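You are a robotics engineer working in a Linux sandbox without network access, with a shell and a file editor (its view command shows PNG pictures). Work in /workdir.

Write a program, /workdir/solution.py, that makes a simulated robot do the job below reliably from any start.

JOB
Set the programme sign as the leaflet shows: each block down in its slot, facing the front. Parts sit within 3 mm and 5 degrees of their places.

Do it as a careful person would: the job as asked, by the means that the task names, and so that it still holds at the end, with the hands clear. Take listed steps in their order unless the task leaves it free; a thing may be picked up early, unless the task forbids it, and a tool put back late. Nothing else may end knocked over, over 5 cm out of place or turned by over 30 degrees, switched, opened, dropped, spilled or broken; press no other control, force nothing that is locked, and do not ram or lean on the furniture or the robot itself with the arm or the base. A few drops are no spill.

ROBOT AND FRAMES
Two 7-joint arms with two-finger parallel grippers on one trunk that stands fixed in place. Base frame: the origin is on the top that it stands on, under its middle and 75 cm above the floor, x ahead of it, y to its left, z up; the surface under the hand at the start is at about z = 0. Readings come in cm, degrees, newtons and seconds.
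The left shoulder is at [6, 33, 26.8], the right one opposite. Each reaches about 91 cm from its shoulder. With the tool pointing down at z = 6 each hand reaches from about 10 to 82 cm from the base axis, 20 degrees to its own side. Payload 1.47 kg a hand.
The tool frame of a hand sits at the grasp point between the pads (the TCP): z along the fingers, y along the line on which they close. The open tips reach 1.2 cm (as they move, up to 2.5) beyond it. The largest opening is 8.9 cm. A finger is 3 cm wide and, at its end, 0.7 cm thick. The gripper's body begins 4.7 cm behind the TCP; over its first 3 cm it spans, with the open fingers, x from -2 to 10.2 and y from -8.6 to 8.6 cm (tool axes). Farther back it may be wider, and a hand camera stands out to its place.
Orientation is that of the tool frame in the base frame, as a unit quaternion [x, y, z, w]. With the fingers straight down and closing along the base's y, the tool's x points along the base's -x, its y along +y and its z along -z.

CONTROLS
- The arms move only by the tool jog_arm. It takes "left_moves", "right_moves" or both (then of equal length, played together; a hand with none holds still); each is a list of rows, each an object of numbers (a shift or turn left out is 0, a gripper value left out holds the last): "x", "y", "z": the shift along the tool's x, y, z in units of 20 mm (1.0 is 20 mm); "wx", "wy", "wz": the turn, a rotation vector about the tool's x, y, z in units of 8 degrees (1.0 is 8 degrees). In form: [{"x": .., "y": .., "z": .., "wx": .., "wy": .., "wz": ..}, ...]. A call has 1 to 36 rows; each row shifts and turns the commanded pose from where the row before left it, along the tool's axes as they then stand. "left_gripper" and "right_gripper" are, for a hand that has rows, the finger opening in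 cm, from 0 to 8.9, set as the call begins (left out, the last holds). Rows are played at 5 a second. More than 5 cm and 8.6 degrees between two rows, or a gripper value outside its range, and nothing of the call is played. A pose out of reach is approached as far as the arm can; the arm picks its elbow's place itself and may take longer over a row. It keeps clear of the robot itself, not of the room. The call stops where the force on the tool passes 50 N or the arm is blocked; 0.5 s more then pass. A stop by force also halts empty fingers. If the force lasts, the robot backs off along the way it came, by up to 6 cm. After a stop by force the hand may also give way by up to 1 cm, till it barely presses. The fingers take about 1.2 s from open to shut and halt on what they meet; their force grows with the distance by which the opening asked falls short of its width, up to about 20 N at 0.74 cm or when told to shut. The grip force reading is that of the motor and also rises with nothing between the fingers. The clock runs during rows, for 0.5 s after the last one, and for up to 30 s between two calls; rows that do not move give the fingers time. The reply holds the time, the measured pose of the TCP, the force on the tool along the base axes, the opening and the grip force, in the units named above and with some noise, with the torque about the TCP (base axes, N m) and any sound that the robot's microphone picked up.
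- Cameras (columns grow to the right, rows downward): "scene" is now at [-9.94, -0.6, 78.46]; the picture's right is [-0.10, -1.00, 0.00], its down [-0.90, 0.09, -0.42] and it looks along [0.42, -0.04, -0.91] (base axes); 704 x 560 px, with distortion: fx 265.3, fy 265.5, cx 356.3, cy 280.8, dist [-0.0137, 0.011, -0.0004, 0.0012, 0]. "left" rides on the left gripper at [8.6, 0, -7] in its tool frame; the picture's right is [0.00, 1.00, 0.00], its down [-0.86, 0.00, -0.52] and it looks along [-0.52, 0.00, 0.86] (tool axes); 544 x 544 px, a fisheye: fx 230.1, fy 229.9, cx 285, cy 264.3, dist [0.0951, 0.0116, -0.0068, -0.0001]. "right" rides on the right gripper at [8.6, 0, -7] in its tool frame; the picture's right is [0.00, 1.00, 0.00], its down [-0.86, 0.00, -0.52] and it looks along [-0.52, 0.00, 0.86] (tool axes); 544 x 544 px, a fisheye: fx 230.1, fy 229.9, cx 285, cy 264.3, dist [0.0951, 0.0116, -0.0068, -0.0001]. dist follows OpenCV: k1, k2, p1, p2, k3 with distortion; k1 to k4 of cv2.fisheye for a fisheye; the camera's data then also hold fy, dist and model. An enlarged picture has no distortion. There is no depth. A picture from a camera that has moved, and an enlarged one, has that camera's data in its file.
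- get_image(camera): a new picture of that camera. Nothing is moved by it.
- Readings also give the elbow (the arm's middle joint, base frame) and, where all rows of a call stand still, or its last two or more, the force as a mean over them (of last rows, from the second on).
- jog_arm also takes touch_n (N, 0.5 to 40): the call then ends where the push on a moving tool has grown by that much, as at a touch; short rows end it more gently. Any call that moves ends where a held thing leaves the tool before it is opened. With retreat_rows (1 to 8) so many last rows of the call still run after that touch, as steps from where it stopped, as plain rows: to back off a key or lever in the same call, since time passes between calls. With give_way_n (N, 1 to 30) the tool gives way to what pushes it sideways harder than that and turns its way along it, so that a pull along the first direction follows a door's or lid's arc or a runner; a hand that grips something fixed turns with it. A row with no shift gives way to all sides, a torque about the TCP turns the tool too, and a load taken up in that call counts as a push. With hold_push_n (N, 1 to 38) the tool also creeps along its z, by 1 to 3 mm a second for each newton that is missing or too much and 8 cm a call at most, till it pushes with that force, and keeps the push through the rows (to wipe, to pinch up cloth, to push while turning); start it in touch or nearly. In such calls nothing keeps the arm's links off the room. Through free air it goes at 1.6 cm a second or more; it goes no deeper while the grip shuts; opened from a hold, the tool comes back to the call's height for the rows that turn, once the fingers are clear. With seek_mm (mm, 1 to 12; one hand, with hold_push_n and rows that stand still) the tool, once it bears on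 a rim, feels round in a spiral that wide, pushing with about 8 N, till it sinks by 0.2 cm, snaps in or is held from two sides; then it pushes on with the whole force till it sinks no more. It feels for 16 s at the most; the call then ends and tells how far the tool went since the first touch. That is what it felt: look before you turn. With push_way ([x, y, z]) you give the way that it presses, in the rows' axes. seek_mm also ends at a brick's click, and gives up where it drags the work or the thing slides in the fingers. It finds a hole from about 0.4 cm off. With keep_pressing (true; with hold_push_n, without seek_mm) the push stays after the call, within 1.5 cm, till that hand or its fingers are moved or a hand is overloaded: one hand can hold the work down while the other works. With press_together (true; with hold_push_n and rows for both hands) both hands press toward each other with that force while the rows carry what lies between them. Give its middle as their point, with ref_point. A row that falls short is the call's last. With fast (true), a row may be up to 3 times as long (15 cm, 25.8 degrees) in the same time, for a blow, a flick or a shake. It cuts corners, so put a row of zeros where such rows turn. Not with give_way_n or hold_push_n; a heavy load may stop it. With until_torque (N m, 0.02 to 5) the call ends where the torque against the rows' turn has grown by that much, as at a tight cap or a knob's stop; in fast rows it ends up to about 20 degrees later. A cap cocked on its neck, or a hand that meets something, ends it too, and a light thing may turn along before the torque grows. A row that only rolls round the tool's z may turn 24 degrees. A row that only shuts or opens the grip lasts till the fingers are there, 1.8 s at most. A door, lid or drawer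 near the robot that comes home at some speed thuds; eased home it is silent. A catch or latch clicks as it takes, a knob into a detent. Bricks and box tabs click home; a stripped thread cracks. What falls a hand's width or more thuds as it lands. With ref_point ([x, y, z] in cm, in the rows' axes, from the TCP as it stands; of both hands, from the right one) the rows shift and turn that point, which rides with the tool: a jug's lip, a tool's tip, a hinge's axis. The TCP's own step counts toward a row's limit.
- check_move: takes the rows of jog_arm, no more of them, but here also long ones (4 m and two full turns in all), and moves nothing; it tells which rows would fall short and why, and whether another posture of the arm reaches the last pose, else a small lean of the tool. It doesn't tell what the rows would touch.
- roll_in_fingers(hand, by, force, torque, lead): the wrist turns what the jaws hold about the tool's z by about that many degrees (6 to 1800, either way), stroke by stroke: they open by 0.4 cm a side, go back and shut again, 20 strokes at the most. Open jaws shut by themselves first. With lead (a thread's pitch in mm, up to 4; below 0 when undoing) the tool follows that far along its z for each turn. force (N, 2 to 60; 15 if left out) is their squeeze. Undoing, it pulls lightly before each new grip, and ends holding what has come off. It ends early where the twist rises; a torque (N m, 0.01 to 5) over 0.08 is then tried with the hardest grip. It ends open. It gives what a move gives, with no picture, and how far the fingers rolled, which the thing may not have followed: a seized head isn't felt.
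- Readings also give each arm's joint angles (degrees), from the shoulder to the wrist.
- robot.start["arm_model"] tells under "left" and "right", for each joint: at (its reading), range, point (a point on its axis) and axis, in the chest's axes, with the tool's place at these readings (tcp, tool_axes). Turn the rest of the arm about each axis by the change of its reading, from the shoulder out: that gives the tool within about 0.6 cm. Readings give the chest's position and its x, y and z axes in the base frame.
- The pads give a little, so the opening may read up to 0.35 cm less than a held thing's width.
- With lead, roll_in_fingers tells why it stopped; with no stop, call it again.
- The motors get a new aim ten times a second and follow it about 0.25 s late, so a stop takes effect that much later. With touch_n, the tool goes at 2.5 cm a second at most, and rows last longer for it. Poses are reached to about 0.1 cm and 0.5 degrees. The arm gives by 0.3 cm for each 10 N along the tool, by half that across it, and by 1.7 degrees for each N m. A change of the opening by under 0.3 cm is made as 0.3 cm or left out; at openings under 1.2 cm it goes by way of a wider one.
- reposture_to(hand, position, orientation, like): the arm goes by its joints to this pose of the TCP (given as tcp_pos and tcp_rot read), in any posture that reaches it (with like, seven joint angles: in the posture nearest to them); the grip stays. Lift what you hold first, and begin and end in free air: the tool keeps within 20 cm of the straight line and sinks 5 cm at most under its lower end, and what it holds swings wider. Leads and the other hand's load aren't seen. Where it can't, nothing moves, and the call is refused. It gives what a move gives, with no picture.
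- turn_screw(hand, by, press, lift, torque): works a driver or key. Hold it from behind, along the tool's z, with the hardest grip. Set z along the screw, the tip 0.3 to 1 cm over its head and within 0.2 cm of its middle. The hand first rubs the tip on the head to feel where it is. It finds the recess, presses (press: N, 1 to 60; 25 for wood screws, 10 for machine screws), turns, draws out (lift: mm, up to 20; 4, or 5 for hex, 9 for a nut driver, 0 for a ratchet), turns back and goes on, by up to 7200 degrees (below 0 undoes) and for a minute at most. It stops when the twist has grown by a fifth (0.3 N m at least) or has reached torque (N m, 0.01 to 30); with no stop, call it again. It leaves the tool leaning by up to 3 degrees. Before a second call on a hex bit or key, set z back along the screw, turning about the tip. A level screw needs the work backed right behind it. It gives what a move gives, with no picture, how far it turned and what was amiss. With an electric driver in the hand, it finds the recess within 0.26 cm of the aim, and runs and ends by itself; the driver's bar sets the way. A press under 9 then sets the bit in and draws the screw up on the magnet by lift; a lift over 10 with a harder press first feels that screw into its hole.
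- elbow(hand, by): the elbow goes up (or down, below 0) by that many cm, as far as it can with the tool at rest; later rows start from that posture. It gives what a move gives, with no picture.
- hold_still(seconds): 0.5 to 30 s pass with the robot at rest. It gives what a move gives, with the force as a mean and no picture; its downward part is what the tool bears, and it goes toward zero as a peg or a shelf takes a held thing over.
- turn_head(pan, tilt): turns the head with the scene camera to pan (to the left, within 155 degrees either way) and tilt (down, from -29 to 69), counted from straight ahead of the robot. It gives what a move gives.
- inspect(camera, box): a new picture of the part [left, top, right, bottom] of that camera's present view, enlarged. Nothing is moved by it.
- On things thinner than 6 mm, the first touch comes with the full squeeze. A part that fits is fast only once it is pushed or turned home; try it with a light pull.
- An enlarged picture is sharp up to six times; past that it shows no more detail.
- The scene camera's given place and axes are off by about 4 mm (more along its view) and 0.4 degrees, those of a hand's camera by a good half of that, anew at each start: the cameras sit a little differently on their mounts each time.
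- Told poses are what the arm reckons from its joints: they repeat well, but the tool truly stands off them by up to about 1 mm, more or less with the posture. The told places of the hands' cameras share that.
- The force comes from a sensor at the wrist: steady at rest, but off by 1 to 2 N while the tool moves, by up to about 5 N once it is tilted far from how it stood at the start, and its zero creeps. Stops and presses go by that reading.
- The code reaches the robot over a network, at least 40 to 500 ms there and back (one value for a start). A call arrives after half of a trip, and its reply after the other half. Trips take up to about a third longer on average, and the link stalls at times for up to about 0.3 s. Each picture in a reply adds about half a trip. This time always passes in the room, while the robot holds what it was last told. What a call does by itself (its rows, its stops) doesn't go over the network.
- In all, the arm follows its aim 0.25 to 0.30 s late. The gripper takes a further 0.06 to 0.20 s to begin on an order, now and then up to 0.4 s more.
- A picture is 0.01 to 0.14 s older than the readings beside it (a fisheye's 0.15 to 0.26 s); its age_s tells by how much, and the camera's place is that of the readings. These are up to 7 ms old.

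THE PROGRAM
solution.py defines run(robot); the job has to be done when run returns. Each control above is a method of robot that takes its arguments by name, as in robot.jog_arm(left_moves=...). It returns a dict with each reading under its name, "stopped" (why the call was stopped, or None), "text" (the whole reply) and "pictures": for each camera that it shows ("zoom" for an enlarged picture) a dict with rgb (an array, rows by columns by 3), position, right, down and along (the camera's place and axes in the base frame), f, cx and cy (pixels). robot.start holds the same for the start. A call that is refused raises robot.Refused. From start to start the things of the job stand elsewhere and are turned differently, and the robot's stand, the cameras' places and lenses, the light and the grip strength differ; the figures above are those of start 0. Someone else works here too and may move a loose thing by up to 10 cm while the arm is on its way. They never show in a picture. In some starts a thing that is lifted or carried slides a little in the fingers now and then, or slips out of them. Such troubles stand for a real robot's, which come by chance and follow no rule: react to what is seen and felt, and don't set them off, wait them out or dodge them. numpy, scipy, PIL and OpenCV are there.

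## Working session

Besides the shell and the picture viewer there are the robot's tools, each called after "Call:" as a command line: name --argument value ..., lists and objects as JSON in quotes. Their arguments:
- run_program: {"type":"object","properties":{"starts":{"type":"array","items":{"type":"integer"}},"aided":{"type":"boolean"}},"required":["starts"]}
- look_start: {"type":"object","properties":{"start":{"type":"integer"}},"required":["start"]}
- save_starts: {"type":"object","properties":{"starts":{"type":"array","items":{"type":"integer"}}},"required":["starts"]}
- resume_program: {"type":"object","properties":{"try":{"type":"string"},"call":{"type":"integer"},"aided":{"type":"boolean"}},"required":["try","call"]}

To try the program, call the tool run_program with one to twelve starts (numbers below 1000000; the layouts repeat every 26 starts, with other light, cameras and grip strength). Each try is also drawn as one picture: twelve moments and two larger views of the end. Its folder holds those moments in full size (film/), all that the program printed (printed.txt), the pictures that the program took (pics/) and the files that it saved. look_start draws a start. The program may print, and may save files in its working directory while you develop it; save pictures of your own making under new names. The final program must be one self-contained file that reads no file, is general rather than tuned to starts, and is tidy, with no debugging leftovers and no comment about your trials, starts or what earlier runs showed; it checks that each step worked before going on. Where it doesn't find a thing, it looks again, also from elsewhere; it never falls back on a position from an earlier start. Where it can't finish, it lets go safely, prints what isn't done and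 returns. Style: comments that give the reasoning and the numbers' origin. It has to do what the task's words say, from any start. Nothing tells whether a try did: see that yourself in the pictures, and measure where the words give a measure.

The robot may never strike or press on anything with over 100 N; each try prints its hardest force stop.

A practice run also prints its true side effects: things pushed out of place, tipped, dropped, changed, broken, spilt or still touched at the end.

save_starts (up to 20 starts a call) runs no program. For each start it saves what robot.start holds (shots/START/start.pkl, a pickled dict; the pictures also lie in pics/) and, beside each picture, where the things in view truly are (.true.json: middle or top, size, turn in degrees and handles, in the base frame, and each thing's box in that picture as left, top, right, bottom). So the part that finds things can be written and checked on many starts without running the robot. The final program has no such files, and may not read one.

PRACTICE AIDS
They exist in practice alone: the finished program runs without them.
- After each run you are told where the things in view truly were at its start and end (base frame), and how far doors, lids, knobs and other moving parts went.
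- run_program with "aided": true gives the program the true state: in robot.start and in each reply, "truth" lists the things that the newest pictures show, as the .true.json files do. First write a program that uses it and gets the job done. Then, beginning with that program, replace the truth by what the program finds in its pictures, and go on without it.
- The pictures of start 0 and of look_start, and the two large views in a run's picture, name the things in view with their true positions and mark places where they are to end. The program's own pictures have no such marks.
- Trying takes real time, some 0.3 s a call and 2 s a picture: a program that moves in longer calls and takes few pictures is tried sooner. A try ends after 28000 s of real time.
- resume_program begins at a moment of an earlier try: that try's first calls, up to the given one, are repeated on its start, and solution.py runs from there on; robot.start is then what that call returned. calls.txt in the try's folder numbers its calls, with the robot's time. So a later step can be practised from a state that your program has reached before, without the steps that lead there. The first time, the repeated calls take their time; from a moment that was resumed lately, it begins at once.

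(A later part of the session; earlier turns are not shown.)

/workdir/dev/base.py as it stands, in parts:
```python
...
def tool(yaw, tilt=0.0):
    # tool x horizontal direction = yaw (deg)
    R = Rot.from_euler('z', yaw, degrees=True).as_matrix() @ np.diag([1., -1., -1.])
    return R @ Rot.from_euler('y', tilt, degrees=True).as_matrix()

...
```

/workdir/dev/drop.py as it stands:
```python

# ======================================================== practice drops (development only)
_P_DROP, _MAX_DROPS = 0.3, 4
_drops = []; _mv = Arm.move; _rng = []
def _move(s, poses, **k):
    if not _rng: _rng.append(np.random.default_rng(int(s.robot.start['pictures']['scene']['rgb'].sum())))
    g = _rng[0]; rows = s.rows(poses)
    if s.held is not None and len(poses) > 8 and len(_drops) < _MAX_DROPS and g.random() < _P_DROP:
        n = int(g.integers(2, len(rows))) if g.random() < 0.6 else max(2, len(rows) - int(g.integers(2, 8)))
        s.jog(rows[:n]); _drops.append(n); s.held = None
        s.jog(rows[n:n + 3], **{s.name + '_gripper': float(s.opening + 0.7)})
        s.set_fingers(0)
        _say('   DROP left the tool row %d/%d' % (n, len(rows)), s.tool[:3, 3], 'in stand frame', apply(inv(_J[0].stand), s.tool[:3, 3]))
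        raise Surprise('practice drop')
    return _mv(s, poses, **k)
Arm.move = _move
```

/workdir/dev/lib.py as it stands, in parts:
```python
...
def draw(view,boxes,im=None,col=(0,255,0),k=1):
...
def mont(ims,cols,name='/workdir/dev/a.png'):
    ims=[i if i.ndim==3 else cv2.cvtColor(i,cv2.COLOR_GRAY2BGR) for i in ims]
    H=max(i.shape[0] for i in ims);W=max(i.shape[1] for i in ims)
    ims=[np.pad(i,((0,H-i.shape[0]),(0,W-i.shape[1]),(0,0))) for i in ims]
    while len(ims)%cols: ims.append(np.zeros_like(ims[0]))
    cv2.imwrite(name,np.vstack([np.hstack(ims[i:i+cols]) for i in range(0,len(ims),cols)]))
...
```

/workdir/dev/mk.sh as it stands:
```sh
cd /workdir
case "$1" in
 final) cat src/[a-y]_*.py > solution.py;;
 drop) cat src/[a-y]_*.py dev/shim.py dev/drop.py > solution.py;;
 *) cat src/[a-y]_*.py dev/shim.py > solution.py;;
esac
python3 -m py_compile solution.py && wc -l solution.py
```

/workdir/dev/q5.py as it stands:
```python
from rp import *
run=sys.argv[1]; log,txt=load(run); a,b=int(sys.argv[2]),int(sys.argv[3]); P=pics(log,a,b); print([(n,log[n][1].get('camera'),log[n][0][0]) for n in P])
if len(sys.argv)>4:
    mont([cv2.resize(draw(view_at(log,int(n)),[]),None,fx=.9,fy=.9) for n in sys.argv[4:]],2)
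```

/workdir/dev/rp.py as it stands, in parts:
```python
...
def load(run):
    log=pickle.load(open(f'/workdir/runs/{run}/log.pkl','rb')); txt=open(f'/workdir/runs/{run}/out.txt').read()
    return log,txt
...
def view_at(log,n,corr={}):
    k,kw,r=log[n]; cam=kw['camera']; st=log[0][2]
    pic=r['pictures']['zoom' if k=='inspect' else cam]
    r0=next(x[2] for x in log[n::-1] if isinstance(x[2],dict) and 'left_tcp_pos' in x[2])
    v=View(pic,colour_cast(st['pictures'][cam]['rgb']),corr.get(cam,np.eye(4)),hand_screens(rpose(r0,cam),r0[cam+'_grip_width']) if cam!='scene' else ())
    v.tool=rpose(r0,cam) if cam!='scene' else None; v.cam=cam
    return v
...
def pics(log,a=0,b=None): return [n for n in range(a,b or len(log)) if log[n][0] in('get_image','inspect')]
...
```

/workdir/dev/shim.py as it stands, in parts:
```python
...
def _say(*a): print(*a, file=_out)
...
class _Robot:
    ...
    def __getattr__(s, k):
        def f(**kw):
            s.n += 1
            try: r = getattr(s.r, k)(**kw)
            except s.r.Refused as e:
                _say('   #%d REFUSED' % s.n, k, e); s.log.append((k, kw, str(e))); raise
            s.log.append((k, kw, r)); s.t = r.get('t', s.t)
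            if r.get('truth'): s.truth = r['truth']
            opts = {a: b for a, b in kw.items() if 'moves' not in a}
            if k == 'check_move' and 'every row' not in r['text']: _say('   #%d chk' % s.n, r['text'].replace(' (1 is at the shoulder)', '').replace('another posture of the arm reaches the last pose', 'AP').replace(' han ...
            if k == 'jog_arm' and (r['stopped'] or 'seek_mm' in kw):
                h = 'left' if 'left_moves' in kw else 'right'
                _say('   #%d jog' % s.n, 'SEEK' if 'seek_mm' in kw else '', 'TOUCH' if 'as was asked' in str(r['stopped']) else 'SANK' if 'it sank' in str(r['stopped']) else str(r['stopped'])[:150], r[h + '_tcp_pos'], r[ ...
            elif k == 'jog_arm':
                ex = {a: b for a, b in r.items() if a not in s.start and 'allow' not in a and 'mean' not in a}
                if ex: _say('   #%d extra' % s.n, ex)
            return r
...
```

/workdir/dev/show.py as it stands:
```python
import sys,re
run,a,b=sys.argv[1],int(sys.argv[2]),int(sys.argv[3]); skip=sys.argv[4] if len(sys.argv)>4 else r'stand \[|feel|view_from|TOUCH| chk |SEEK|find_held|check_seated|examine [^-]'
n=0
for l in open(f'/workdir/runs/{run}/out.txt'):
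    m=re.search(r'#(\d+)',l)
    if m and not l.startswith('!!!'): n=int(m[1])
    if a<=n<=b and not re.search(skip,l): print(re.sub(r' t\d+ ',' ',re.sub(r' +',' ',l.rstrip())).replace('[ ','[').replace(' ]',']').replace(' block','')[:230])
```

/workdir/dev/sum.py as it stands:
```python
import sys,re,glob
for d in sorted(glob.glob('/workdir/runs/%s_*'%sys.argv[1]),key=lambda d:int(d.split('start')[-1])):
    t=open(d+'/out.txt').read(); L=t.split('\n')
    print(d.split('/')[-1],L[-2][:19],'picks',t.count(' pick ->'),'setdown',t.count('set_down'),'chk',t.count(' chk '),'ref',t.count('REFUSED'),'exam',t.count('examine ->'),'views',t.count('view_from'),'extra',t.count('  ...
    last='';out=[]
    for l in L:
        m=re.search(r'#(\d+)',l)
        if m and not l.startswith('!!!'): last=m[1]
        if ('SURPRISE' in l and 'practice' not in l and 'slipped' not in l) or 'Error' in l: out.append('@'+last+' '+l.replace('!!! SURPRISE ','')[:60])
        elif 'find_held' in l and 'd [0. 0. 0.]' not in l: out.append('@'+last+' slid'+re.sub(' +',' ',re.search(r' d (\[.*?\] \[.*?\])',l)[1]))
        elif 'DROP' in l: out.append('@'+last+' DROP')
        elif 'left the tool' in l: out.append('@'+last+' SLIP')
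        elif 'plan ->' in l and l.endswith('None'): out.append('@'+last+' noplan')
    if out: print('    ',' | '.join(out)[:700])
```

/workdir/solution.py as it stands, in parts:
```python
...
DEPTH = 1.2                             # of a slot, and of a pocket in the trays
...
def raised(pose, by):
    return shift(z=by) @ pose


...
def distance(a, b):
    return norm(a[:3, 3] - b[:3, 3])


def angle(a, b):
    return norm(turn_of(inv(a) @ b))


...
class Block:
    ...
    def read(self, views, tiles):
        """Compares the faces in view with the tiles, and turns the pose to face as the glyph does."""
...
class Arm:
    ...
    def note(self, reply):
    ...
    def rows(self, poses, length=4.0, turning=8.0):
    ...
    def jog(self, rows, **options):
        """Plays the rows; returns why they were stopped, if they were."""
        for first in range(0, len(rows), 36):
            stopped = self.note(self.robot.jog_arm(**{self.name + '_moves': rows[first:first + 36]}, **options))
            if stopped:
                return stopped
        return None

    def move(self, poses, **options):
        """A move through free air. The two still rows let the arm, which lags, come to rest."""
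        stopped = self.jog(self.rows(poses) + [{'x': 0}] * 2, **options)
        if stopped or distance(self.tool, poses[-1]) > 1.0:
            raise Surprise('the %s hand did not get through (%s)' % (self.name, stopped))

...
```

```bash
cd /workdir; cat > dev/elb.py <<'E'
import pickle,glob,sys,numpy as np
from scipy.spatial.transform import Rotation as R
for d in sorted(sum((glob.glob('/workdir/runs/%s_*'%a) for a in sys.argv[1:]),[])):
    try: log=pickle.load(open(d+'/log.pkl','rb'))
    except Exception: continue
    out=[];last=-9
    for n,(k,kw,r) in enumerate(log):
        if not isinstance(r,dict) or 'left_elbow' not in r: continue
        for h in('left','right'):
            if h+'_moves' in kw or kw.get('hand')==h:
                e=r[h+'_elbow']; q=r[h+'_joint angles']
                if e[2]<40 or abs(q[0])>165:
                    if n-last>12: out.append('#%d %s%s e%s j1 %.0f j3 %.0f lean%.0f'%(n,h[0],np.round(r[h+'_tcp_pos']).astype(int),np.round(e).astype(int),q[0],q[2],np.degrees(np.arccos(min(1,-R.from_quat(r[h+'_tcp_rot']).as_matrix()[2,2])))))
                    last=n
    ln=[n for n,(k,kw,r) in enumerate(log) if isinstance(r,dict) and any('leant' in a for a in r)]
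    print(d[14:],ln[:4] or '',' | '.join(out)[:420])
E
python3 dev/elb.py 015 016 018 019
```

```text
015_start1  #178 l[ 20 -36  11] e[12  6 38] j1 77 j3 3 lean0 | #336 r[21 37 11] e[12 -5 35] j1 77 j3 2 lean0 | #438 r[21 37  5] e[12 -5 34] j1 77 j3 3 lean0
015_start18  
015_start2  #178 l[ 22 -36  11] e[13  6 36] j1 76 j3 3 lean0
015_start21  #101 l[ 22 -35  11] e[13  6 38] j1 75 j3 3 lean0 | #447 r[ 19 -18  17] e[-22 -28  37] j1 -3 j3 43 lean0 | #464 l[ 29 -33  11] e[16  8 39] j1 68 j3 5 lean0
015_start24  #258 l[ 25 -38   6] e[14  7 39] j1 72 j3 4 lean15 | #327 r[24 34 11] e[14 -7 39] j1 73 j3 4 lean0 | #515 r[ 12 -47  14] e[14 -5 33] j1 -101 j3 33 lean0
015_start7  #70 r[18 34 11] e[14 -7 39] j1 73 j3 3 lean15 | #110 r[25 42 11] e[14 -6 35] j1 73 j3 3 lean15
016_start15  #644 r[23 34 11] e[13 -7 39] j1 75 j3 2 lean0
016_start16  #413 r[36  9  6] e[16 -8 39] j1 66 j3 11 lean60 | #987 r[22 35 11] e[12 -7 40] j1 76 j3 2 lean0
016_start22  #89 r[25 34 11] e[13 -7 39] j1 73 j3 2 lean0 | #383 l[33  4  6] e[27 53 35] j1 127 j3 -115 lean60 | #484 l[ 24 -34  11] e[13  7 40] j1 74 j3 2 lean0
016_start23  #664 l[ 21 -36  11] e[12  6 38] j1 77 j3 2 lean0
016_start3  #106 l[ 21 -35  11] e[12  6 39] j1 76 j3 4 lean0
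016_start4  
018_start13  #256 l[12 16  6] e[23 57 34] j1 115 j3 -96 lean45 | #546 l[ 24 -39   6] e[14  7 39] j1 73 j3 3 lean15 | #637 r[25 34 11] e[14 -7 39] j1 73 j3 2 lean0 | #753 r[  6 -50  14] e[ 23 -11  38] j1 -122 j3 34 lean0
018_start15  #548 r[23 34 11] e[13 -7 39] j1 75 j3 2 lean0
018_start16  #370 l[11 22 17] e[-7 59 32] j1 64 j3 1 lean0 | #540 l[ 7  1 24] e[33 33 39] j1 -10 j3 126 lean0 | #926 r[14 16  6] e[ 35 -30  31] j1 175 j3 -109 lean60 | #954 l[12 16  9] e[20 58 36] j1 109 j3 -98 lean59 | #1075 r[22 35 11] e[12 -7 40] j1 76 j3 2 lean0 | #1152 r[15 -3 18] e[-22 -30  36] j1 4 j3 66 lean15
018_start17  #77 r[26 34 11] e[14 -7 39] j1 72 j3 2 lean0 | #288 l[17 12 24] e[30 49 34] j1 -41 j3 136 lean0 | #525 l[19 44 14] e[-1  6 38] j1 -70 j3 31 lean0 | #698 l[16 20 14] e[-23  38  33] j1 15 j3 37 lean0
018_start22  #351 r[25 34 11] e[14 -7 39] j1 72 j3 5 lean0 | #493 l[ 25 -34  11] e[14  7 39] j1 73 j3 2 lean0 | #587 r[31 14  8] e[20 -8 35] j1 55 j3 35 lean45
018_start23  #134 l[11 22 17] e[-6 60 32] j1 65 j3 0 lean0 | #349 l[11 22 17] e[-5 60 33] j1 67 j3 -1 lean0 | #694 l[11 22 17] e[-6 59 32] j1 65 j3 0 lean0 | #736 r[ 21 -27  14] e[-21 -22  34] j1 -16 j3 36 lean0 | #832 l[ 21 -36  11] e[12  6 38] j1 77 j3 3 lean0 | #979 l[ 12 -16   6] e[20  9 37] j1 56 j3 19 lean60 | #1012 l[11 22 17] e[-7 60 32] j1 65 j3 0 lean0 | #1286 l[19  9  6] e[26 52 38] j1 126 j3 -108 lean60
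018_start4  #319 r[ 10 -13   6] e[ 36 -35  27] j1 166 j3 -84 lean30 | #520 l[ 22 -36  11] e[13  6 36] j1 76 j3 3 lean0
018_start7  #136 r[25 42 11] e[14 -6 35] j1 73 j3 3 lean15 | #248 r[ 40 -19   5] e[ 20 -57  37] j1 111 j3 -122 lean58
019_start14  #289 r[26 34 13] e[14 -7 39] j1 74 j3 -3 lean0
019_start23 [455, 456] #444 r[15 14 15] e[ 30 -30  44] j1 175 j3 -105 lean52 | #527 l[ 21 -35  13] e[12  6 39] j1 77 j3 2 lean0 | #600 l[ 21 -42  13] e[11  6 38] j1 79 j3 -2 lean15
019_start9  #396 l[ 22 -36  13] e[13  6 37] j1 76 j3 3 lean0
```

```bash
cd /workdir; cat > dev/sub.py <<'E'
def sub(f,a,b):
    import glob
    f=glob.glob('/workdir/src/%s_*.py'%f)[0]; t=open(f).read(); assert t.count(a)==1,(f,a,t.count(a)); open(f,'w').write(t.replace(a,b))
E
cd dev; python3 - <<'E'
from sub import sub
sub('d','''        self.opening = reply[self.name + '_grip_width']
''','''        self.opening = reply[self.name + '_grip_width']
        self.elbow = reply[self.name + '_elbow'][2]
''')
sub('d','''        stopped = self.jog(self.rows(poses) + [{'x': 0}] * 2, **options)
        if stopped or distance''','''        stopped = self.jog(self.rows(poses) + [{'x': 0}] * 2, **options)
        if not stopped and self.tool[2, 2] > -0.9 and self.elbow < 40:
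            # With a leaning hand the elbow tends to sink, and the forearm would then reach down to the stand.
            self.note(self.robot.elbow(hand=self.name, by=20))
        if stopped or distance''')
sub('e','''                arm.move(way[:-1] + [raised(way[-1], 2.5)])
''','''                arm.move(way[:-1])
                arm.move([raised(way[-1], 2.5)])
''')
sub('e','distance(found.pose, seat) > 0.4:','distance(found.pose, seat) > DEPTH / 2:')
sub('e','distance(block.pose, seat) < 0.3 and angle(block.pose, seat) < 5','distance(block.pose, seat) < 0.45 and angle(block.pose, seat) < 6')
E
cd ..; python3 - <<'E'
t=open('dev/shim.py').read()
t=t.replace("            if k == 'check_move'","            if k == 'elbow': _say('   #%d ELBOW' % s.n, r[kw['hand'] + '_elbow'], r[kw['hand'] + '_tcp_pos'])\n            if k == 'check_move'",1).replace("and 'mean' not in a}","and 'mean' not in a and 'so far' not in a}")
open('dev/shim.py','w').write(t)
E
sh dev/mk.sh drop; cp solution.py runs/020.py
```

```text
1593 solution.py
```

Call:
run_program --starts '[0,5,6,8,10,11,12,17]' --aided true

```text
start 0: the program ran to its end; ended at 1762 s after 1274 calls; force stops 0; side effects: none; picture: runs/020_start0/film.png
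truly, at the start (base frame, cm): stepped sign stand middle [25.0, -6.1, 3.4], turned 142.0 degrees; letter t block middle [23.0, 17.8, 3.2], turned -81.0 degrees; letter a block middle [23.2, -35.9, 3.2], turned -90.0 degrees; letter l block middle [28.1, 33.3, 3.2], turned -81.0 degrees; letter k block middle [21.2, 29.2, 3.2], turned -81.0 degrees; letter s block middle [36.9, 25.8, 3.2], turned -81.0 degrees; number nine block middle [30.7, -44.6, 3.2], turned -90.0 degrees; colon block middle [23.2, -41.7, 3.2], turned -90.0 degrees; number three block middle [30.8, -27.2, 3.2], turned -90.0 degrees; number zero block middle [38.2, -36.0, 3.2], turned -90.0 degrees; letter t block middle [37.8, 20.1, 3.2], turned -81.0 degrees; letter e block middle [29.0, 27.5, 3.2], turned -81.0 degrees; letter a block middle [23.3, -30.1, 3.2], turned -90.0 degrees; number one block middle [38.3, -30.2, 3.2], turned -90.0 degrees; number one block middle [38.2, -41.8, 3.2], turned -90.0 degrees; colon block middle [30.9, 16.1, 3.2], turned -81.0 degrees
truly, at the end (base frame, cm): stepped sign stand middle [25.0, -6.1, 3.4], turned 142.0 degrees; letter t block middle [23.0, 17.8, 3.2], turned -81.0 degrees; letter a block middle [23.2, -35.9, 3.2], turned -90.0 degrees; letter l block middle [28.1, 33.3, 3.2], turned -81.0 degrees; letter k block middle [21.2, 29.2, 3.2], turned -81.0 degrees; letter s block middle [36.9, 25.9, 3.2], turned -81.0 degrees; number nine block middle [30.7, -44.6, 3.2], turned -90.0 degrees; colon block middle [23.2, -41.7, 3.2], turned -90.0 degrees; number three block middle [30.8, -27.2, 3.2], turned -90.0 degrees; number zero block middle [38.2, -36.0, 3.2], turned -90.0 degrees; letter t block middle [37.4, 5.0, 0.6], turned 30.0 degrees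; letter e block middle [29.0, 27.5, 3.2], turned -81.0 degrees; letter a block middle [23.3, -30.1, 3.2], turned -90.0 degrees; number one block middle [38.3, -30.2, 3.2], turned -90.0 degrees; number one block middle [38.2, -41.8, 3.2], turned -90.0 degrees; colon block middle [30.9, 16.1, 3.2], turned -80.0 degrees
the fingers did not close on the block
Looking again: practice drop
Looking again: practice drop
Looking again: the fingers did not get down to the block
Looking again: the fingers did not get down to the block
Looking again: the fingers did not get down to the block
Looking again: the fingers did not get down to the block
Looking again: the fingers did not get down to the block
Looking again: the fingers did not get down to the block
Looking again: the fingers did not get down to the block
Looking again: the fingers did not get down to the block
Looking again: the fingers did not get down to the block
Looking again: the fingers did not get down to the block
Looking again: the fingers did not get down to the block
Looking again: the fingers did not get down to the block
Looking again: the fingers did not get down to the block
Looking again: the fingers did not get down to the block
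Looking again: the fingers did not get down to the block
Looking again: the fingers did not get down to the block
Looking again: the fingers did not get down to the block
Looking again: the fingers did not get down to the block
Looking again: the fingers did not get down to the block
Looking again: the fingers did not get down to the block
Looking again: the fingers did not get down to the block
Looking again: the fingers did not get down to the block
Looking again: the fingers did not get down to the block
Looking again: the fingers did not get down to the block
Looking again: the fingers did not get down to the block
Looking again: the fingers did not get down to the block
Looking again: the fingers did not get down to the block
Looking again: the fingers did not get down to the block
Looking again: the fingers did not get down to the block
Looking again: the fingers did not get down to the block
Looking again: the fingers did not get down to the block
Looking again: the fingers did not get down to the block
Looking again: the fingers did not get down to the block
Looking again: the fingers did not get down to the block
Looking again: the fingers did not get down to the block
Looking again: the fingers did not get down to the block
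Not done: lower step, slot 1; lower step, slot 2; lower step, slot 3; lower step, slot 6; lower step, slot 7; lower step, slot 8; lower step, slot 9; lower step, slot 10; upper step, slot 1; upper step, slot 2; upper step, slot 3; upper step, slot 4; upper step, slot 5; upper step, slot 7; upper step, slot 8; upper step, slot 9; upper step, slot 10

start 5: the program ran to its end; ended at 982 s after 597 calls; force stops 0; side effects: none; picture: runs/020_start5/film.png
truly, at the start (base frame, cm): stepped sign stand middle [26.8, -4.2, 3.4], turned 54.0 degrees; letter t block middle [22.0, 20.4, 3.2], turned -90.0 degrees; letter a block middle [19.9, -34.3, 3.2], turned -95.0 degrees; letter l block middle [29.5, 34.9, 3.2], turned -90.0 degrees; letter k block middle [22.0, 32.0, 3.2], turned -90.0 degrees; letter s block middle [37.0, 26.2, 3.2], turned -90.0 degrees; number nine block middle [26.7, -43.6, 3.2], turned -95.0 degrees; colon block middle [19.4, -40.1, 3.2], turned -95.0 degrees; number three block middle [28.1, -26.2, 3.2], turned -95.0 degrees; number zero block middle [34.9, -35.5, 3.2], turned -95.0 degrees; letter t block middle [37.0, 20.4, 3.2], turned -90.0 degrees; letter e block middle [29.5, 29.1, 3.2], turned -90.0 degrees; letter a block middle [20.4, -28.5, 3.2], turned -95.0 degrees; number one block middle [35.3, -29.7, 3.2], turned -95.0 degrees; number one block middle [34.4, -41.3, 3.2], turned -95.0 degrees; colon block middle [29.5, 17.5, 3.2], turned -90.0 degrees
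truly, at the end (base frame, cm): stepped sign stand middle [26.8, -4.2, 3.4], turned 54.0 degrees; letter t block middle [20.9, -17.0, 3.9], turned 54.0 degrees; letter a block middle [17.9, -10.9, 7.9], turned 54.0 degrees; letter l block middle [19.7, -8.5, 7.9], turned 53.0 degrees; letter k block middle [21.5, -6.0, 7.9], turned 53.0 degrees; letter s block middle [23.3, -3.6, 7.9], turned 54.0 degrees; number nine block middle [26.9, 1.4, 7.9], turned 53.0 degrees; colon block middle [28.7, 3.8, 7.9], turned 54.0 degrees; number three block middle [30.5, 6.2, 7.9], turned 54.0 degrees; number zero block middle [37.1, 5.2, 3.9], turned 53.0 degrees; letter t block middle [16.0, -13.4, 7.9], turned 54.0 degrees; letter e block middle [22.7, -14.5, 3.9], turned 53.0 degrees; letter a block middle [24.5, -12.0, 3.9], turned 53.0 degrees; number one block middle [29.9, -4.7, 3.9], turned 54.0 degrees; number one block middle [31.7, -2.2, 3.9], turned 54.0 degrees; colon block middle [33.6, 0.2, 3.9], turned 54.0 degrees
Looking again: practice drop
Looking again: practice drop
Looking again: practice drop
Looking again: practice drop
The sign is set.

start 6: the program ran to its end; ended at 1041 s after 660 calls; force stops 0; side effects: none; picture: runs/020_start6/film.png
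truly, at the start (base frame, cm): stepped sign stand middle [24.2, -0.3, 3.4], turned 58.0 degrees; letter t block middle [20.0, 23.9, 3.2], turned -90.0 degrees; letter a block middle [19.3, -31.0, 3.2], turned -90.0 degrees; letter l block middle [27.4, 38.5, 3.2], turned -90.0 degrees; letter k block middle [19.9, 35.5, 3.2], turned -90.0 degrees; letter s block middle [35.0, 29.8, 3.2], turned -90.0 degrees; number nine block middle [26.8, -39.6, 3.2], turned -90.0 degrees; colon block middle [19.3, -36.8, 3.2], turned -90.0 degrees; number three block middle [26.7, -22.2, 3.2], turned -90.0 degrees; number zero block middle [34.3, -30.9, 3.2], turned -90.0 degrees; letter t block middle [35.0, 24.0, 3.2], turned -90.0 degrees; letter e block middle [27.4, 32.7, 3.2], turned -90.0 degrees; letter a block middle [19.2, -25.2, 3.2], turned -90.0 degrees; number one block middle [34.2, -25.1, 3.2], turned -90.0 degrees; number one block middle [34.3, -36.7, 3.2], turned -90.0 degrees; colon block middle [27.5, 21.1, 3.2], turned -90.0 degrees
truly, at the end (base frame, cm): stepped sign stand middle [24.2, -0.3, 3.4], turned 58.0 degrees; letter t block middle [19.3, -13.4, 3.9], turned 58.0 degrees; letter a block middle [15.8, -7.7, 7.9], turned 58.0 degrees; letter l block middle [17.4, -5.1, 7.9], turned 58.0 degrees; letter k block middle [19.0, -2.5, 7.9], turned 58.0 degrees; letter s block middle [20.6, 0.1, 7.9], turned 58.0 degrees; number nine block middle [23.9, 5.2, 7.9], turned 59.0 degrees; colon block middle [25.5, 7.8, 7.9], turned 57.0 degrees; number three block middle [27.1, 10.4, 7.9], turned 58.0 degrees; number zero block middle [33.8, 9.9, 3.9], turned 58.0 degrees; letter t block middle [14.1, -10.3, 7.9], turned 58.0 degrees; letter e block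 middle [20.9, -10.8, 3.9], turned 58.0 degrees; letter a block middle [22.4, -8.3, 3.9], turned 58.0 degrees; number one block middle [27.4, -0.5, 3.9], turned 58.0 degrees; number one block middle [29.0, 2.1, 3.9], turned 59.0 degrees; colon block middle [30.6, 4.7, 3.9], turned 58.0 degrees
Looking again: practice drop
Looking again: the fingers did not get down to the block
Looking again: practice drop
Looking again: practice drop
Looking again: the block slipped out of the fingers
The sign is set.

start 8: the program ran to its end; ended at 1316 s after 705 calls; force stops 0; side effects: none; picture: runs/020_start8/film.png
truly, at the start (base frame, cm): stepped sign stand middle [26.1, 2.8, 3.4], turned -39.0 degrees; letter t block middle [22.0, 25.4, 3.2], turned -90.0 degrees; letter a block middle [19.2, -29.0, 3.2], turned -95.0 degrees; letter l block middle [29.5, 39.9, 3.2], turned -90.0 degrees; letter k block middle [22.0, 37.0, 3.2], turned -90.0 degrees; letter s block middle [37.0, 31.2, 3.2], turned -90.0 degrees; number nine block middle [25.9, -38.4, 3.2], turned -95.0 degrees; colon block middle [18.7, -34.8, 3.2], turned -95.0 degrees; number three block middle [27.5, -21.0, 3.2], turned -95.0 degrees; number zero block middle [34.2, -30.4, 3.2], turned -95.0 degrees; letter t block middle [37.0, 25.4, 3.2], turned -90.0 degrees; letter e block middle [29.5, 34.1, 3.2], turned -90.0 degrees; letter a block middle [19.7, -23.2, 3.2], turned -95.0 degrees; number one block middle [34.7, -24.6, 3.2], turned -95.0 degrees; number one block middle [33.6, -36.2, 3.2], turned -95.0 degrees; colon block middle [29.5, 22.5, 3.2], turned -90.0 degrees
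truly, at the end (base frame, cm): stepped sign stand middle [26.1, 2.8, 3.4], turned -39.0 degrees; letter t block middle [13.7, 9.3, 3.9], turned -39.0 degrees; letter a block middle [19.9, 12.0, 7.9], turned -39.0 degrees; letter l block middle [22.2, 10.1, 7.9], turned -39.0 degrees; letter k block middle [24.6, 8.2, 7.9], turned -39.0 degrees; letter s block middle [26.9, 6.2, 7.9], turned -39.0 degrees; number nine block middle [31.7, 2.4, 7.9], turned -39.0 degrees; colon block middle [34.0, 0.4, 7.9], turned -39.0 degrees; number three block middle [36.4, -1.5, 7.9], turned -40.0 degrees; number zero block middle [32.6, -6.2, 3.9], turned -39.0 degrees; letter t block middle [17.5, 14.0, 7.9], turned -39.0 degrees; letter e block middle [16.0, 7.4, 3.9], turned -39.0 degrees; letter a block middle [18.4, 5.5, 3.9], turned -39.0 degrees; number one block middle [25.5, -0.3, 3.9], turned -39.0 degrees; number one block middle [27.8, -2.2, 3.9], turned -39.0 degrees; colon block middle [30.2, -4.2, 3.9], turned -39.0 degrees
Looking again: the block slipped out of the fingers
Looking again: practice drop
Looking again: practice drop
Looking again: practice drop
Looking again: practice drop
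The sign is set.

start 10: the program ran to its end; ended at 1141 s after 727 calls; force stops 0; side effects: none; picture: runs/020_start10/film.png
truly, at the start (base frame, cm): stepped sign stand middle [24.7, -4.7, 3.4], turned -122.0 degrees; letter t block middle [22.0, 20.4, 3.2], turned -90.0 degrees; letter a block middle [20.4, -35.3, 3.2], turned -89.0 degrees; letter l block middle [29.5, 34.9, 3.2], turned -90.0 degrees; letter k block middle [22.0, 32.0, 3.2], turned -90.0 degrees; letter s block middle [37.0, 26.2, 3.2], turned -90.0 degrees; number nine block middle [28.0, -43.8, 3.2], turned -89.0 degrees; colon block middle [20.5, -41.1, 3.2], turned -89.0 degrees; number three block middle [27.7, -26.4, 3.2], turned -89.0 degrees; number zero block middle [35.3, -35.0, 3.2], turned -89.0 degrees; letter t block middle [37.0, 20.4, 3.2], turned -90.0 degrees; letter e block middle [29.5, 29.1, 3.2], turned -90.0 degrees; letter a block middle [20.2, -29.5, 3.2], turned -89.0 degrees; number one block middle [35.2, -29.2, 3.2], turned -89.0 degrees; number one block middle [35.5, -40.8, 3.2], turned -89.0 degrees; colon block middle [29.5, 17.5, 3.2], turned -90.0 degrees
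truly, at the end (base frame, cm): stepped sign stand middle [24.7, -4.7, 3.4], turned -122.0 degrees; letter t block middle [34.6, 5.3, 7.9], turned -122.0 degrees; letter a block middle [33.0, 2.7, 7.9], turned -122.0 degrees; letter l block middle [31.4, 0.1, 7.9], turned -122.0 degrees; letter k block middle [29.8, -2.5, 7.9], turned -122.0 degrees; letter s block middle [28.2, -5.1, 7.9], turned -122.0 degrees; number nine block middle [25.0, -10.3, 7.9], turned -122.0 degrees; colon block middle [23.4, -12.9, 7.9], turned -122.0 degrees; number three block middle [21.8, -15.5, 7.9], turned -122.0 degrees; number zero block middle [15.1, -15.0, 3.9], turned -122.0 degrees; letter t block middle [29.4, 8.4, 3.9], turned -122.0 degrees; letter e block middle [27.9, 5.8, 3.9], turned -121.0 degrees; letter a block middle [26.3, 3.2, 3.9], turned -122.0 degrees; number one block middle [21.5, -4.5, 3.9], turned -122.0 degrees; number one block middle [19.9, -7.2, 3.9], turned -122.0 degrees; colon block middle [18.3, -9.8, 3.9], turned -122.0 degrees
Looking again: practice drop
Looking again: practice drop
Looking again: practice drop
Looking again: practice drop
The sign is set.

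start 11: the program ran to its end; ended at 1013 s after 623 calls; force stops 0; side effects: none; picture: runs/020_start11/film.png
truly, at the start (base frame, cm): stepped sign stand middle [28.4, 5.7, 3.4], turned -91.0 degrees; letter t block middle [22.0, 30.4, 3.2], turned -90.0 degrees; letter a block middle [20.5, -24.9, 3.2], turned -93.0 degrees; letter l block middle [29.5, 44.9, 3.2], turned -90.0 degrees; letter k block middle [22.0, 42.0, 3.2], turned -90.0 degrees; letter s block middle [37.0, 36.2, 3.2], turned -90.0 degrees; number nine block middle [27.5, -34.0, 3.2], turned -93.0 degrees; colon block middle [20.2, -30.7, 3.2], turned -93.0 degrees; number three block middle [28.4, -16.6, 3.2], turned -93.0 degrees; number zero block middle [35.4, -25.7, 3.2], turned -93.0 degrees; letter t block middle [37.0, 30.4, 3.2], turned -90.0 degrees; letter e block middle [29.5, 39.1, 3.2], turned -90.0 degrees; letter a block middle [20.8, -19.1, 3.2], turned -93.0 degrees; number one block middle [35.8, -19.9, 3.2], turned -93.0 degrees; number one block middle [35.1, -31.5, 3.2], turned -93.0 degrees; colon block middle [29.5, 27.5, 3.2], turned -90.0 degrees
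truly, at the end (base frame, cm): stepped sign stand middle [28.5, 5.7, 3.4], turned -91.0 degrees; letter t block middle [26.0, 19.5, 3.9], turned -91.0 degrees; letter a block middle [31.9, 16.3, 7.9], turned -91.0 degrees; letter l block middle [31.9, 13.2, 7.9], turned -92.0 degrees; letter k block middle [31.8, 10.2, 7.9], turned -92.0 degrees; letter s block middle [31.7, 7.1, 7.9], turned -90.0 degrees; number nine block middle [31.6, 1.1, 7.9], turned -91.0 degrees; colon block middle [25.5, -1.9, 3.9], turned -91.0 degrees; number three block middle [31.4, -5.1, 7.9], turned -92.0 degrees; number zero block middle [25.4, -4.9, 3.9], turned -91.0 degrees; letter t block middle [32.0, 19.3, 7.9], turned -91.0 degrees; letter e block middle [25.9, 16.5, 3.9], turned -91.0 degrees; letter a block middle [25.9, 13.4, 3.9], turned -91.0 degrees; number one block middle [25.6, 4.3, 3.9], turned -91.0 degrees; number one block middle [25.6, 1.2, 3.9], turned -92.0 degrees; colon block middle [31.5, -2.0, 7.9], turned -91.0 degrees
Looking again: practice drop
Looking again: practice drop
Looking again: practice drop
Looking again: practice drop
The sign is set.

start 12: the program ran to its end; ended at 1685 s after 1097 calls; force stops 0; side effects: none; picture: runs/020_start12/film.png
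truly, at the start (base frame, cm): stepped sign stand middle [30.7, -0.1, 3.4], turned 104.0 degrees; letter t block middle [22.0, 25.4, 3.2], turned -90.0 degrees; letter a block middle [22.0, -31.2, 3.2], turned -90.0 degrees; letter l block middle [29.5, 39.9, 3.2], turned -90.0 degrees; letter k block middle [22.0, 37.0, 3.2], turned -90.0 degrees; letter s block middle [37.0, 31.2, 3.2], turned -90.0 degrees; number nine block middle [29.5, -39.9, 3.2], turned -90.0 degrees; colon block middle [22.0, -37.0, 3.2], turned -90.0 degrees; number three block middle [29.5, -22.5, 3.2], turned -90.0 degrees; number zero block middle [37.0, -31.2, 3.2], turned -90.0 degrees; letter t block middle [37.0, 25.4, 3.2], turned -90.0 degrees; letter e block middle [29.5, 34.1, 3.2], turned -90.0 degrees; letter a block middle [22.0, -25.4, 3.2], turned -90.0 degrees; number one block middle [37.0, -25.4, 3.2], turned -90.0 degrees; number one block middle [37.0, -37.0, 3.2], turned -90.0 degrees; colon block middle [29.5, 22.5, 3.2], turned -90.0 degrees
truly, at the end (base frame, cm): stepped sign stand middle [30.7, -0.1, 3.4], turned 104.0 degrees; letter t block middle [30.8, -14.2, 7.9], turned 104.0 degrees; letter a block middle [30.0, -11.2, 7.9], turned 104.0 degrees; letter l block middle [29.4, -8.3, 7.9], turned 103.0 degrees; letter k block middle [28.7, -5.3, 7.9], turned 103.0 degrees; letter s block middle [27.9, -2.3, 7.9], turned 104.0 degrees; number nine block middle [26.5, 3.6, 7.9], turned 104.0 degrees; colon block middle [25.8, 6.6, 7.9], turned 103.0 degrees; number three block middle [25.1, 9.5, 7.9], turned 104.0 degrees; number zero block middle [30.9, 11.0, 3.9], turned 103.0 degrees; letter t block middle [36.6, -12.8, 3.9], turned 104.0 degrees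; letter e block middle [36.0, -9.8, 3.9], turned 104.0 degrees; letter a block middle [35.2, -6.9, 3.9], turned 104.0 degrees; number one block middle [33.0, 2.0, 3.9], turned 103.0 degrees; number one block middle [32.3, 5.0, 3.9], turned 103.0 degrees; colon block middle [31.6, 7.9, 3.9], turned 104.0 degrees
Looking again: practice drop
Looking again: the fingers did not get down to the block
Looking again: practice drop
Looking again: practice drop
Looking again: practice drop
Not done: upper step, slot 10

start 17: the program ran to its end; ended at 1081 s after 720 calls; force stops 0; side effects: none; picture: runs/020_start17/film.png
truly, at the start (base frame, cm): stepped sign stand middle [24.9, -3.5, 3.4], turned -145.0 degrees; letter t block middle [18.7, 25.3, 3.2], turned -90.0 degrees; letter a block middle [22.0, -31.2, 3.2], turned -90.0 degrees; letter l block middle [26.1, 39.9, 3.2], turned -90.0 degrees; letter k block middle [18.6, 36.9, 3.2], turned -90.0 degrees; letter s block middle [33.7, 31.2, 3.2], turned -90.0 degrees; number nine block middle [29.5, -39.9, 3.2], turned -90.0 degrees; colon block middle [22.0, -37.0, 3.2], turned -90.0 degrees; number three block middle [29.5, -22.5, 3.2], turned -90.0 degrees; number zero block middle [37.0, -31.2, 3.2], turned -90.0 degrees; letter t block middle [33.7, 25.4, 3.2], turned -90.0 degrees; letter e block middle [26.2, 34.1, 3.2], turned -90.0 degrees; letter a block middle [22.0, -25.4, 3.2], turned -90.0 degrees; number one block middle [37.0, -25.4, 3.2], turned -90.0 degrees; number one block middle [37.0, -37.0, 3.2], turned -90.0 degrees; colon block middle [26.3, 22.5, 3.2], turned -90.0 degrees
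truly, at the end (base frame, cm): stepped sign stand middle [24.9, -3.5, 3.4], turned -145.0 degrees; letter t block middle [37.9, 1.7, 7.9], turned -145.0 degrees; letter a block middle [35.5, 0.1, 7.9], turned -145.0 degrees; letter l block middle [33.0, -1.7, 7.9], turned -145.0 degrees; letter k block middle [30.5, -3.5, 7.9], turned -145.0 degrees; letter s block middle [28.0, -5.2, 7.9], turned -145.0 degrees; number nine block middle [23.0, -8.8, 7.9], turned -144.0 degrees; colon block middle [20.4, -10.5, 7.9], turned -145.0 degrees; number three block middle [17.9, -12.2, 7.9], turned -145.0 degrees; number zero block middle [12.0, -9.1, 3.9], turned -145.0 degrees; letter t block middle [34.5, 6.7, 3.9], turned -145.0 degrees; letter e block middle [32.0, 4.9, 3.9], turned -145.0 degrees; letter a block middle [29.5, 3.2, 3.9], turned -145.0 degrees; number one block middle [22.0, -2.1, 3.9], turned -145.0 degrees; number one block middle [19.5, -3.8, 3.9], turned -145.0 degrees; colon block middle [17.0, -5.6, 3.9], turned -145.0 degrees
Looking again: practice drop
Looking again: practice drop
Looking again: practice drop
Looking again: practice drop
The sign is set.
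```

```bash
cd /workdir; python3 dev/sum.py 020 | sed 's/the fingers did not get down to the block/NOTDOWN/g' | cut -c1-420; python3 dev/brief.py 020_start0 0 420 | sed 's/!the fingers did not get down to the b/NOTDOWN/g'; echo; python3 dev/brief.py 020_start12 | sed 's/!the fingers did not get down to the b/NOTDOWN/g' | cut -c1-900
```

```text
020_start0 calls 1274 real 100 picks 3 setdown 0 chk 84 ref 0 exam 39 views 80 extra 1
     @61 DROP | @86 the fingers did not close on the block | @115 DROP | @155 DROP | @184 NOTDOWN | @227 NOTDOWN | @252 NOTDOWN | @280 NOTDOWN | @308 NOTDOWN | @336 NOTDOWN | @360 NOTDOWN | @401 NOTDOWN | @427 NOTDOWN | @467 NOTDOWN | @493 NOTDOWN | @519 NOTDOWN | @560 the fingers did not get dow
020_start5 calls 597 real 541  picks 21 setdown 0 chk 2 ref 0 exam 4 views 8 extra 1
     @211 DROP | @287 DROP | @371 DROP | @402 DROP
020_start6 calls 660 real 616  picks 23 setdown 2 chk 7 ref 0 exam 4 views 10 extra 2
     @83 DROP | @326 NOTDOWN | @346 slid[0.26 0. 0.18] [ 0. -2. -0.] | @424 DROP | @491 DROP | @603 slid[-0.11 -0. 1.12] [0. 3. 0.] | @626 SLIP
020_start8 calls 705 real 714  picks 26 setdown 4 chk 2 ref 0 exam 5 views 10 extra 2
     @314 SLIP | @356 DROP | @387 DROP | @445 DROP | @615 DROP
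020_start10 calls 727 real 636  picks 28 setdown 7 chk 2 ref 0 exam 5 views 10 extra 1
     @58 DROP | @78 noplan | @124 DROP | @286 DROP | @352 DROP
020_start11 calls 623 real 567  picks 23 setdown 2 chk 0 ref 0 exam 4 views 8 extra 0
     @62 DROP | @139 DROP | @194 DROP | @294 DROP
020_start12 calls 1097 real 855 picks 20 setdown 0 chk 6 ref 0 exam 24 views 97 extra 1
     @161 DROP | @186 NOTDOWN | @297 DROP | @413 DROP | @565 DROP
020_start17 calls 720 real 611  picks 27 setdown 6 chk 0 ref 0 exam 6 views 12 extra 0
     @154 DROP | @219 DROP | @251 DROP | @331 DROP

61 DROP | 78 ex _ FD(40.6,-6.1,0.7)-45 q.81 | 82 _ rw2.6>DOWN(12.0,16.5,2.3)-94 | 86 !the fingers did not close on the bloc | 106 ex _ FD(40.5,-0.1,0.7)-45 q.88 | 110 _ rw2.6>DOWN(12.0,14.5,2.3)53 | 
115 DROP | 145 ex _ FD(28.8,16.1,2.1)99~31 q.97 | 149 _ lw4.6>FD(38.5,6.0,0.6)156 | 
155 DROP | 176 ex _ FD(37.4,5.1,0.7)-60 q.85 | 180 _ lw2.6>DOWN(13.0,-15.5,2.3)-88 | 184 NOTDOWN | 201 ex _ FD(37.4,5.1,0.7)119 q.86 | 223 _ lw2.6>up(10.5,-16.0,2.3)100 | 227 NOTDOWN | 244 ex _ FD(37.4,5.1,0.6)-60 q.86 | 248 _ lw2.6>DOWN(11.0,-17.0,2.3)-83 | 252 NOTDOWN | 269 ex _ FD(37.4,5.0,0.7)-61 q.83 | 276 _ rw2.6>DOWN(10.0,13.5,2.3)-103 | 280 NOTDOWN | 296 ex _ FD(37.4,5.1,0.7)-61 q.86 | 304 _ rw2.6>DOWN(11.5,13.5,2.3)-102 | 308 NOTDOWN | 324 ex _ FD(37.4,5.1,0.7)119 q.85 | 332 _ rw2.6>up(9.5,12.5,2.3)75 | 336 NOTDOWN | 352 ex _ FD(37.3,5.1,0.7)-60 q.88 | 356 _ lw2.6>DOWN(16.0,-17.0,2.3)-86 | 360 NOTDOWN | 377 ex _ FD(37.4,5.1,0.7)120 q.83 | 397 _ lw2.6>up(10.5,-15.0,2.3)96 | 401 NOTDOWN | 418 ex _ FD(37.3,5.1,0.7)-60 q.83


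161 DROP | 178 ex 1 up(39.9,-31.8,3.2)-120 q.94 | 182 1 rw1.2>SLOT | 186 NOTDOWN | 211 ex _ up(39.9,-31.8,3.2)61 q.91 | 265 ex ? up(29.6,28.3,3.2)86 q1 | 276 ex ? up(29.5,-28.2,3.2)91 q1 | 287 ex ? up(21.9,31.2,3.2)89 q1 | 
297 DROP | 326 ex _ up(39.9,-31.8,3.2)60 q.92 | 381 ex ? up(29.5,28.3,3.2)85 q.95 | 392 ex ? up(29.5,-28.2,3.2)91 q1 | 403 ex ? up(21.9,31.2,3.2)89 q1 | 
413 DROP | 434 ex : up(33.6,9.9,5.1)118 q.87 | 455 ex _ up(39.9,-31.8,3.2)60 q.94 | 460 : lw1.2>SLOT | 533 ex ? up(29.6,28.3,3.2)86 q.98 | 544 ex ? up(29.5,-28.3,3.2)91 q1 | 555 ex ? up(22.0,31.2,3.2)89 q1 | 
565 DROP | 589 ex 1 up(39.9,-31.8,3.2)-121 q.94 | 593 1 rw1.2>SLOT | 909 ex ? up(29.5,28.3,3.2)86 q1 | 920 ex ? up(29.5,-28.2,3.2)91 q1 | 931 ex ? up(22.0,31.2,3.2)89 q1 | 989 ex ? up(29.5,28.3,3.2)85 q.95 | 1000 ex ? up(29.5,-28.2,3.2)91 q1 | 1011 ex ? up(21.9,31.1,3.2)89 q1 | 1069 ex ? up(29.5,28.3,3.2)86 q.98 | 1080 ex ? up(29.5,-28.2,3.2)91 q1 | 1091 ex ? up(21.9,31.1,3.2)89 q1
```

```bash
cd /workdir; python3 dev/show.py 020_start0 176 253 'stand|view_from|survey|examine' | cut -c1-215 | grep -v chk; echo; python3 dev/show.py 020_start12 178 187 'stand' | cut -c1-200;python3 dev/show.py 020_start12 195 212 'stand' | cut -c1-200;  python3 dev/show.py 020_start12 565 580 'stand|view_from' | cut -c1-300 | head -4; python3 dev/show.py 020_start6 318 327 | cut -c1-200; cd dev; python3 q5.py 020_start0 176 190;  python3 q5.py 020_start12 195 212; python3 q5.py 020_start12 1030 1060
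```

```text
#180 plan -> (0, 0) _@[37.36 5.06 0.65] [29.6 0.2 91.5]F q0.85 ('left', 'w2.6', '[0. 2.31 -2.28] [90. -43.5 180.]', '[13. -15.5 2.3] [-88.5 0. 180.]', 'tilt 45')
 #184 jog TOUCH [36.22, 6.96, 3.59] [0.4, -1.8, 0.4] 4.19 {}
#184 feel -> err [0.44 0.01 -0.37]
!!! SURPRISE the fingers did not get down to the
#223 plan -> (0, 0) _@[37.37 5.07 0.66] [-150.5 -0.2 88.8]F q0.86 ('left', 'w2.6', '[0. 2.33 2.27] [90. 43.8 -0.]', '[10.5 -16. 2.3] [99.6 0. 0.]', 'tilt 45')
 #227 jog TOUCH [36.15, 6.93, 3.53] [0.6, -1.3, -0.3] 4.19 {}
#227 feel -> err [0.38 0.06 -0.32]
!!! SURPRISE the fingers did not get down to the
#248 plan -> (0, 0) _@[37.37 5.06 0.63] [29.8 0.3 91.3]F q0.86 ('left', 'w2.6', '[-0. 2.32 -2.27] [90. -43.7 180.]', '[11. -17. 2.3] [-82.6 0. 180.]', 'tilt 45')
 #252 jog TOUCH [36.19, 7.03, 3.54] [0.5, -1.7, 0.5] 4.19 {}
#252 feel -> err [0.36 -0. -0.4]
!!! SURPRISE the fingers did not get down to the

#178 examine -> 1@[39.89 -31.79 3.2] [-119.5 -0.1 -0.]F q0.94 | true number one [39.9, -31.8, 3.2] yaw -121.0 tilt 0
#182 plan -> (0, 6) 1@[39.89 -31.79 3.2] [-119.5 -0.1 -0.]F q0.94 ('right', 'w1.2', '[0.01 0. 3.2] [-0. 0.1 0.]', 'SLOT', 'tilt 0')
 #186 jog TOUCH [39.97, -31.68, 8.06] [0.1, 0.3, 0.6] 2.81 {}
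#186 feel -> err [-0.09 -0.05 -1.66]
!!! SURPRISE the fingers did not get down to the
#195 view_from -> [39.94 -32.23 2.3] az -33 ('right', '[42.35 -39.66 13.4] [2.4 -0.1 180.]')
#200 view_from -> [39.94 -32.23 2.3] az 147 ('right', '[32.27 -33.2 13.38] [112.3 0.3 -179.8]')
#205 view_from -> [39.94 -32.23 2.3] az 57 ('right', '[39.06 -24.64 13.45] [22.4 -0.1 180.]')
#210 view_from -> [39.94 -32.23 2.3] az 237 ('right', '[40.75 -39.86 13.43] [-157.9 -0.3 -179.8]')
#211 examine -> _@[39.89 -31.79 3.2] [61. 0.2 0.3]F q0.91 | true number one [39.9, -31.8, 3.2] yaw -121.0 tilt 0
#565 pick -> 0@[37.1 36.96 3.2] [-91. 0.1 0.]P q0.96 w1.19
!!! SURPRISE practice drop
#575 survey -> [30.75 -0.12 0.] [103.9 0. 0.] filled 5 spots 1906: K L ? T S ? : A 0 3 ? 0 9 ?@[40.6 -32.2 2.3] [58.2 0.2 0.]F q0.83
#575 examine ?@[40.6 -32.2 2.3] [58.2 0.2 0.]F q0.83
#322 plan -> (1, 1) A@[19.39 -30.97 3.2] [-86.8 0.1 -0.1]P q0.85 ('left', 'w1.2', '[-0.2 0. 2.8] [0. -15.1 0.]', 'SLOT', 'tilt 15')
 #325 extra {'left hand out of reach, approached as far as the arm can': "row 1 (row 1: the arm would meet the robot's body; short by 0.7 cm and 0.0 degrees)"}
 #326 extra {'left hand out of reach, approached as far as the arm can': "row 2 (row 2: the arm would meet the robot's body; short by 0.4 cm and 0.0 degrees)"}
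!!! SURPRISE the fingers did not get down to the
[(176, 'left', 'i'), (182, 'left', 'i'), (187, 'scene', 'g'), (188, 'scene', 'i'), (189, 'scene', 'i')]
[(196, 'right', 'i'), (201, 'right', 'i'), (206, 'right', 'i'), (211, 'right', 'i')]
[(1033, 'left', 'g'), (1040, 'left', 'g'), (1046, 'right', 'g'), (1052, 'left', 'g'), (1058, 'right', 'g')]
```

```bash
cd /workdir/dev; cat > q7.py <<'E'
from rp import *
ims=[]
for a in sys.argv[1:]:
    run,ns=a.split(':'); log,txt=load(run)
    ims+=[cv2.resize(draw(view_at(log,int(n)),[]),(420,420)) for n in ns.split(',')]
mont(ims,3)
E
python3 q7.py 020_start0:182,187 020_start12:206,211 020_start12:$(python3 -c "
from rp import *
log,t=load('020_start12'); P=pics(log,566,576); print(P[0],end=','); print(pics(log,178,187)[-1])"); python3 - <<'E'
import pickle
log=pickle.load(open('/workdir/runs/020_start0/log.pkl','rb'))
for n in (183,184,227): print(log[n][2]['left_moment'],log[n][2]['left_wrist_force'],log[n][2]['text'].split('head pan')[-1][20:250])
print([(t['name'],t['centre'],t['tilt']) for t in log[189][2]['truth'] if 'block' not in t['name']])
log=pickle.load(open('/workdir/runs/020_start12/log.pkl','rb'))
S={}
for k,kw,r in log[566:]:
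    if isinstance(r,dict):
        for t in r.get('truth') or []: S.setdefault(t['name'],set()).add((*t['centre'],t['tilt']))
print(S['number zero block'])
E
```

```text
[0.1, 0.03, 0.01] [0.7, -1.3, -0.4] 
[0.19, 0.05, 0.04] [0.4, -1.8, 0.4] 
stopped in row 8 (left hand): the force on the tool changed by as much as was asked; the commanded pose now lies on the row's line, as far along as the tool got
[0.11, 0.02, 0.02] [0.6, -1.3, -0.3] 
stopped in row 8 (left hand): the force on the tool changed by as much as was asked; the commanded pose now lies on the row's line, as far along as the tool got
[('stepped sign stand', [25.0, -6.1, 3.4], 0)]
{(31.0, 10.9, 5.6, 1), (30.9, 11.0, 3.9, 0), (33.2, 11.4, 14.1, 0), (30.9, 10.9, 5.6, 0), (30.9, 10.9, 14.1, 0), (37.1, -31.2, 3.2, 0), (37.0, -31.2, 3.2, 0)}
```

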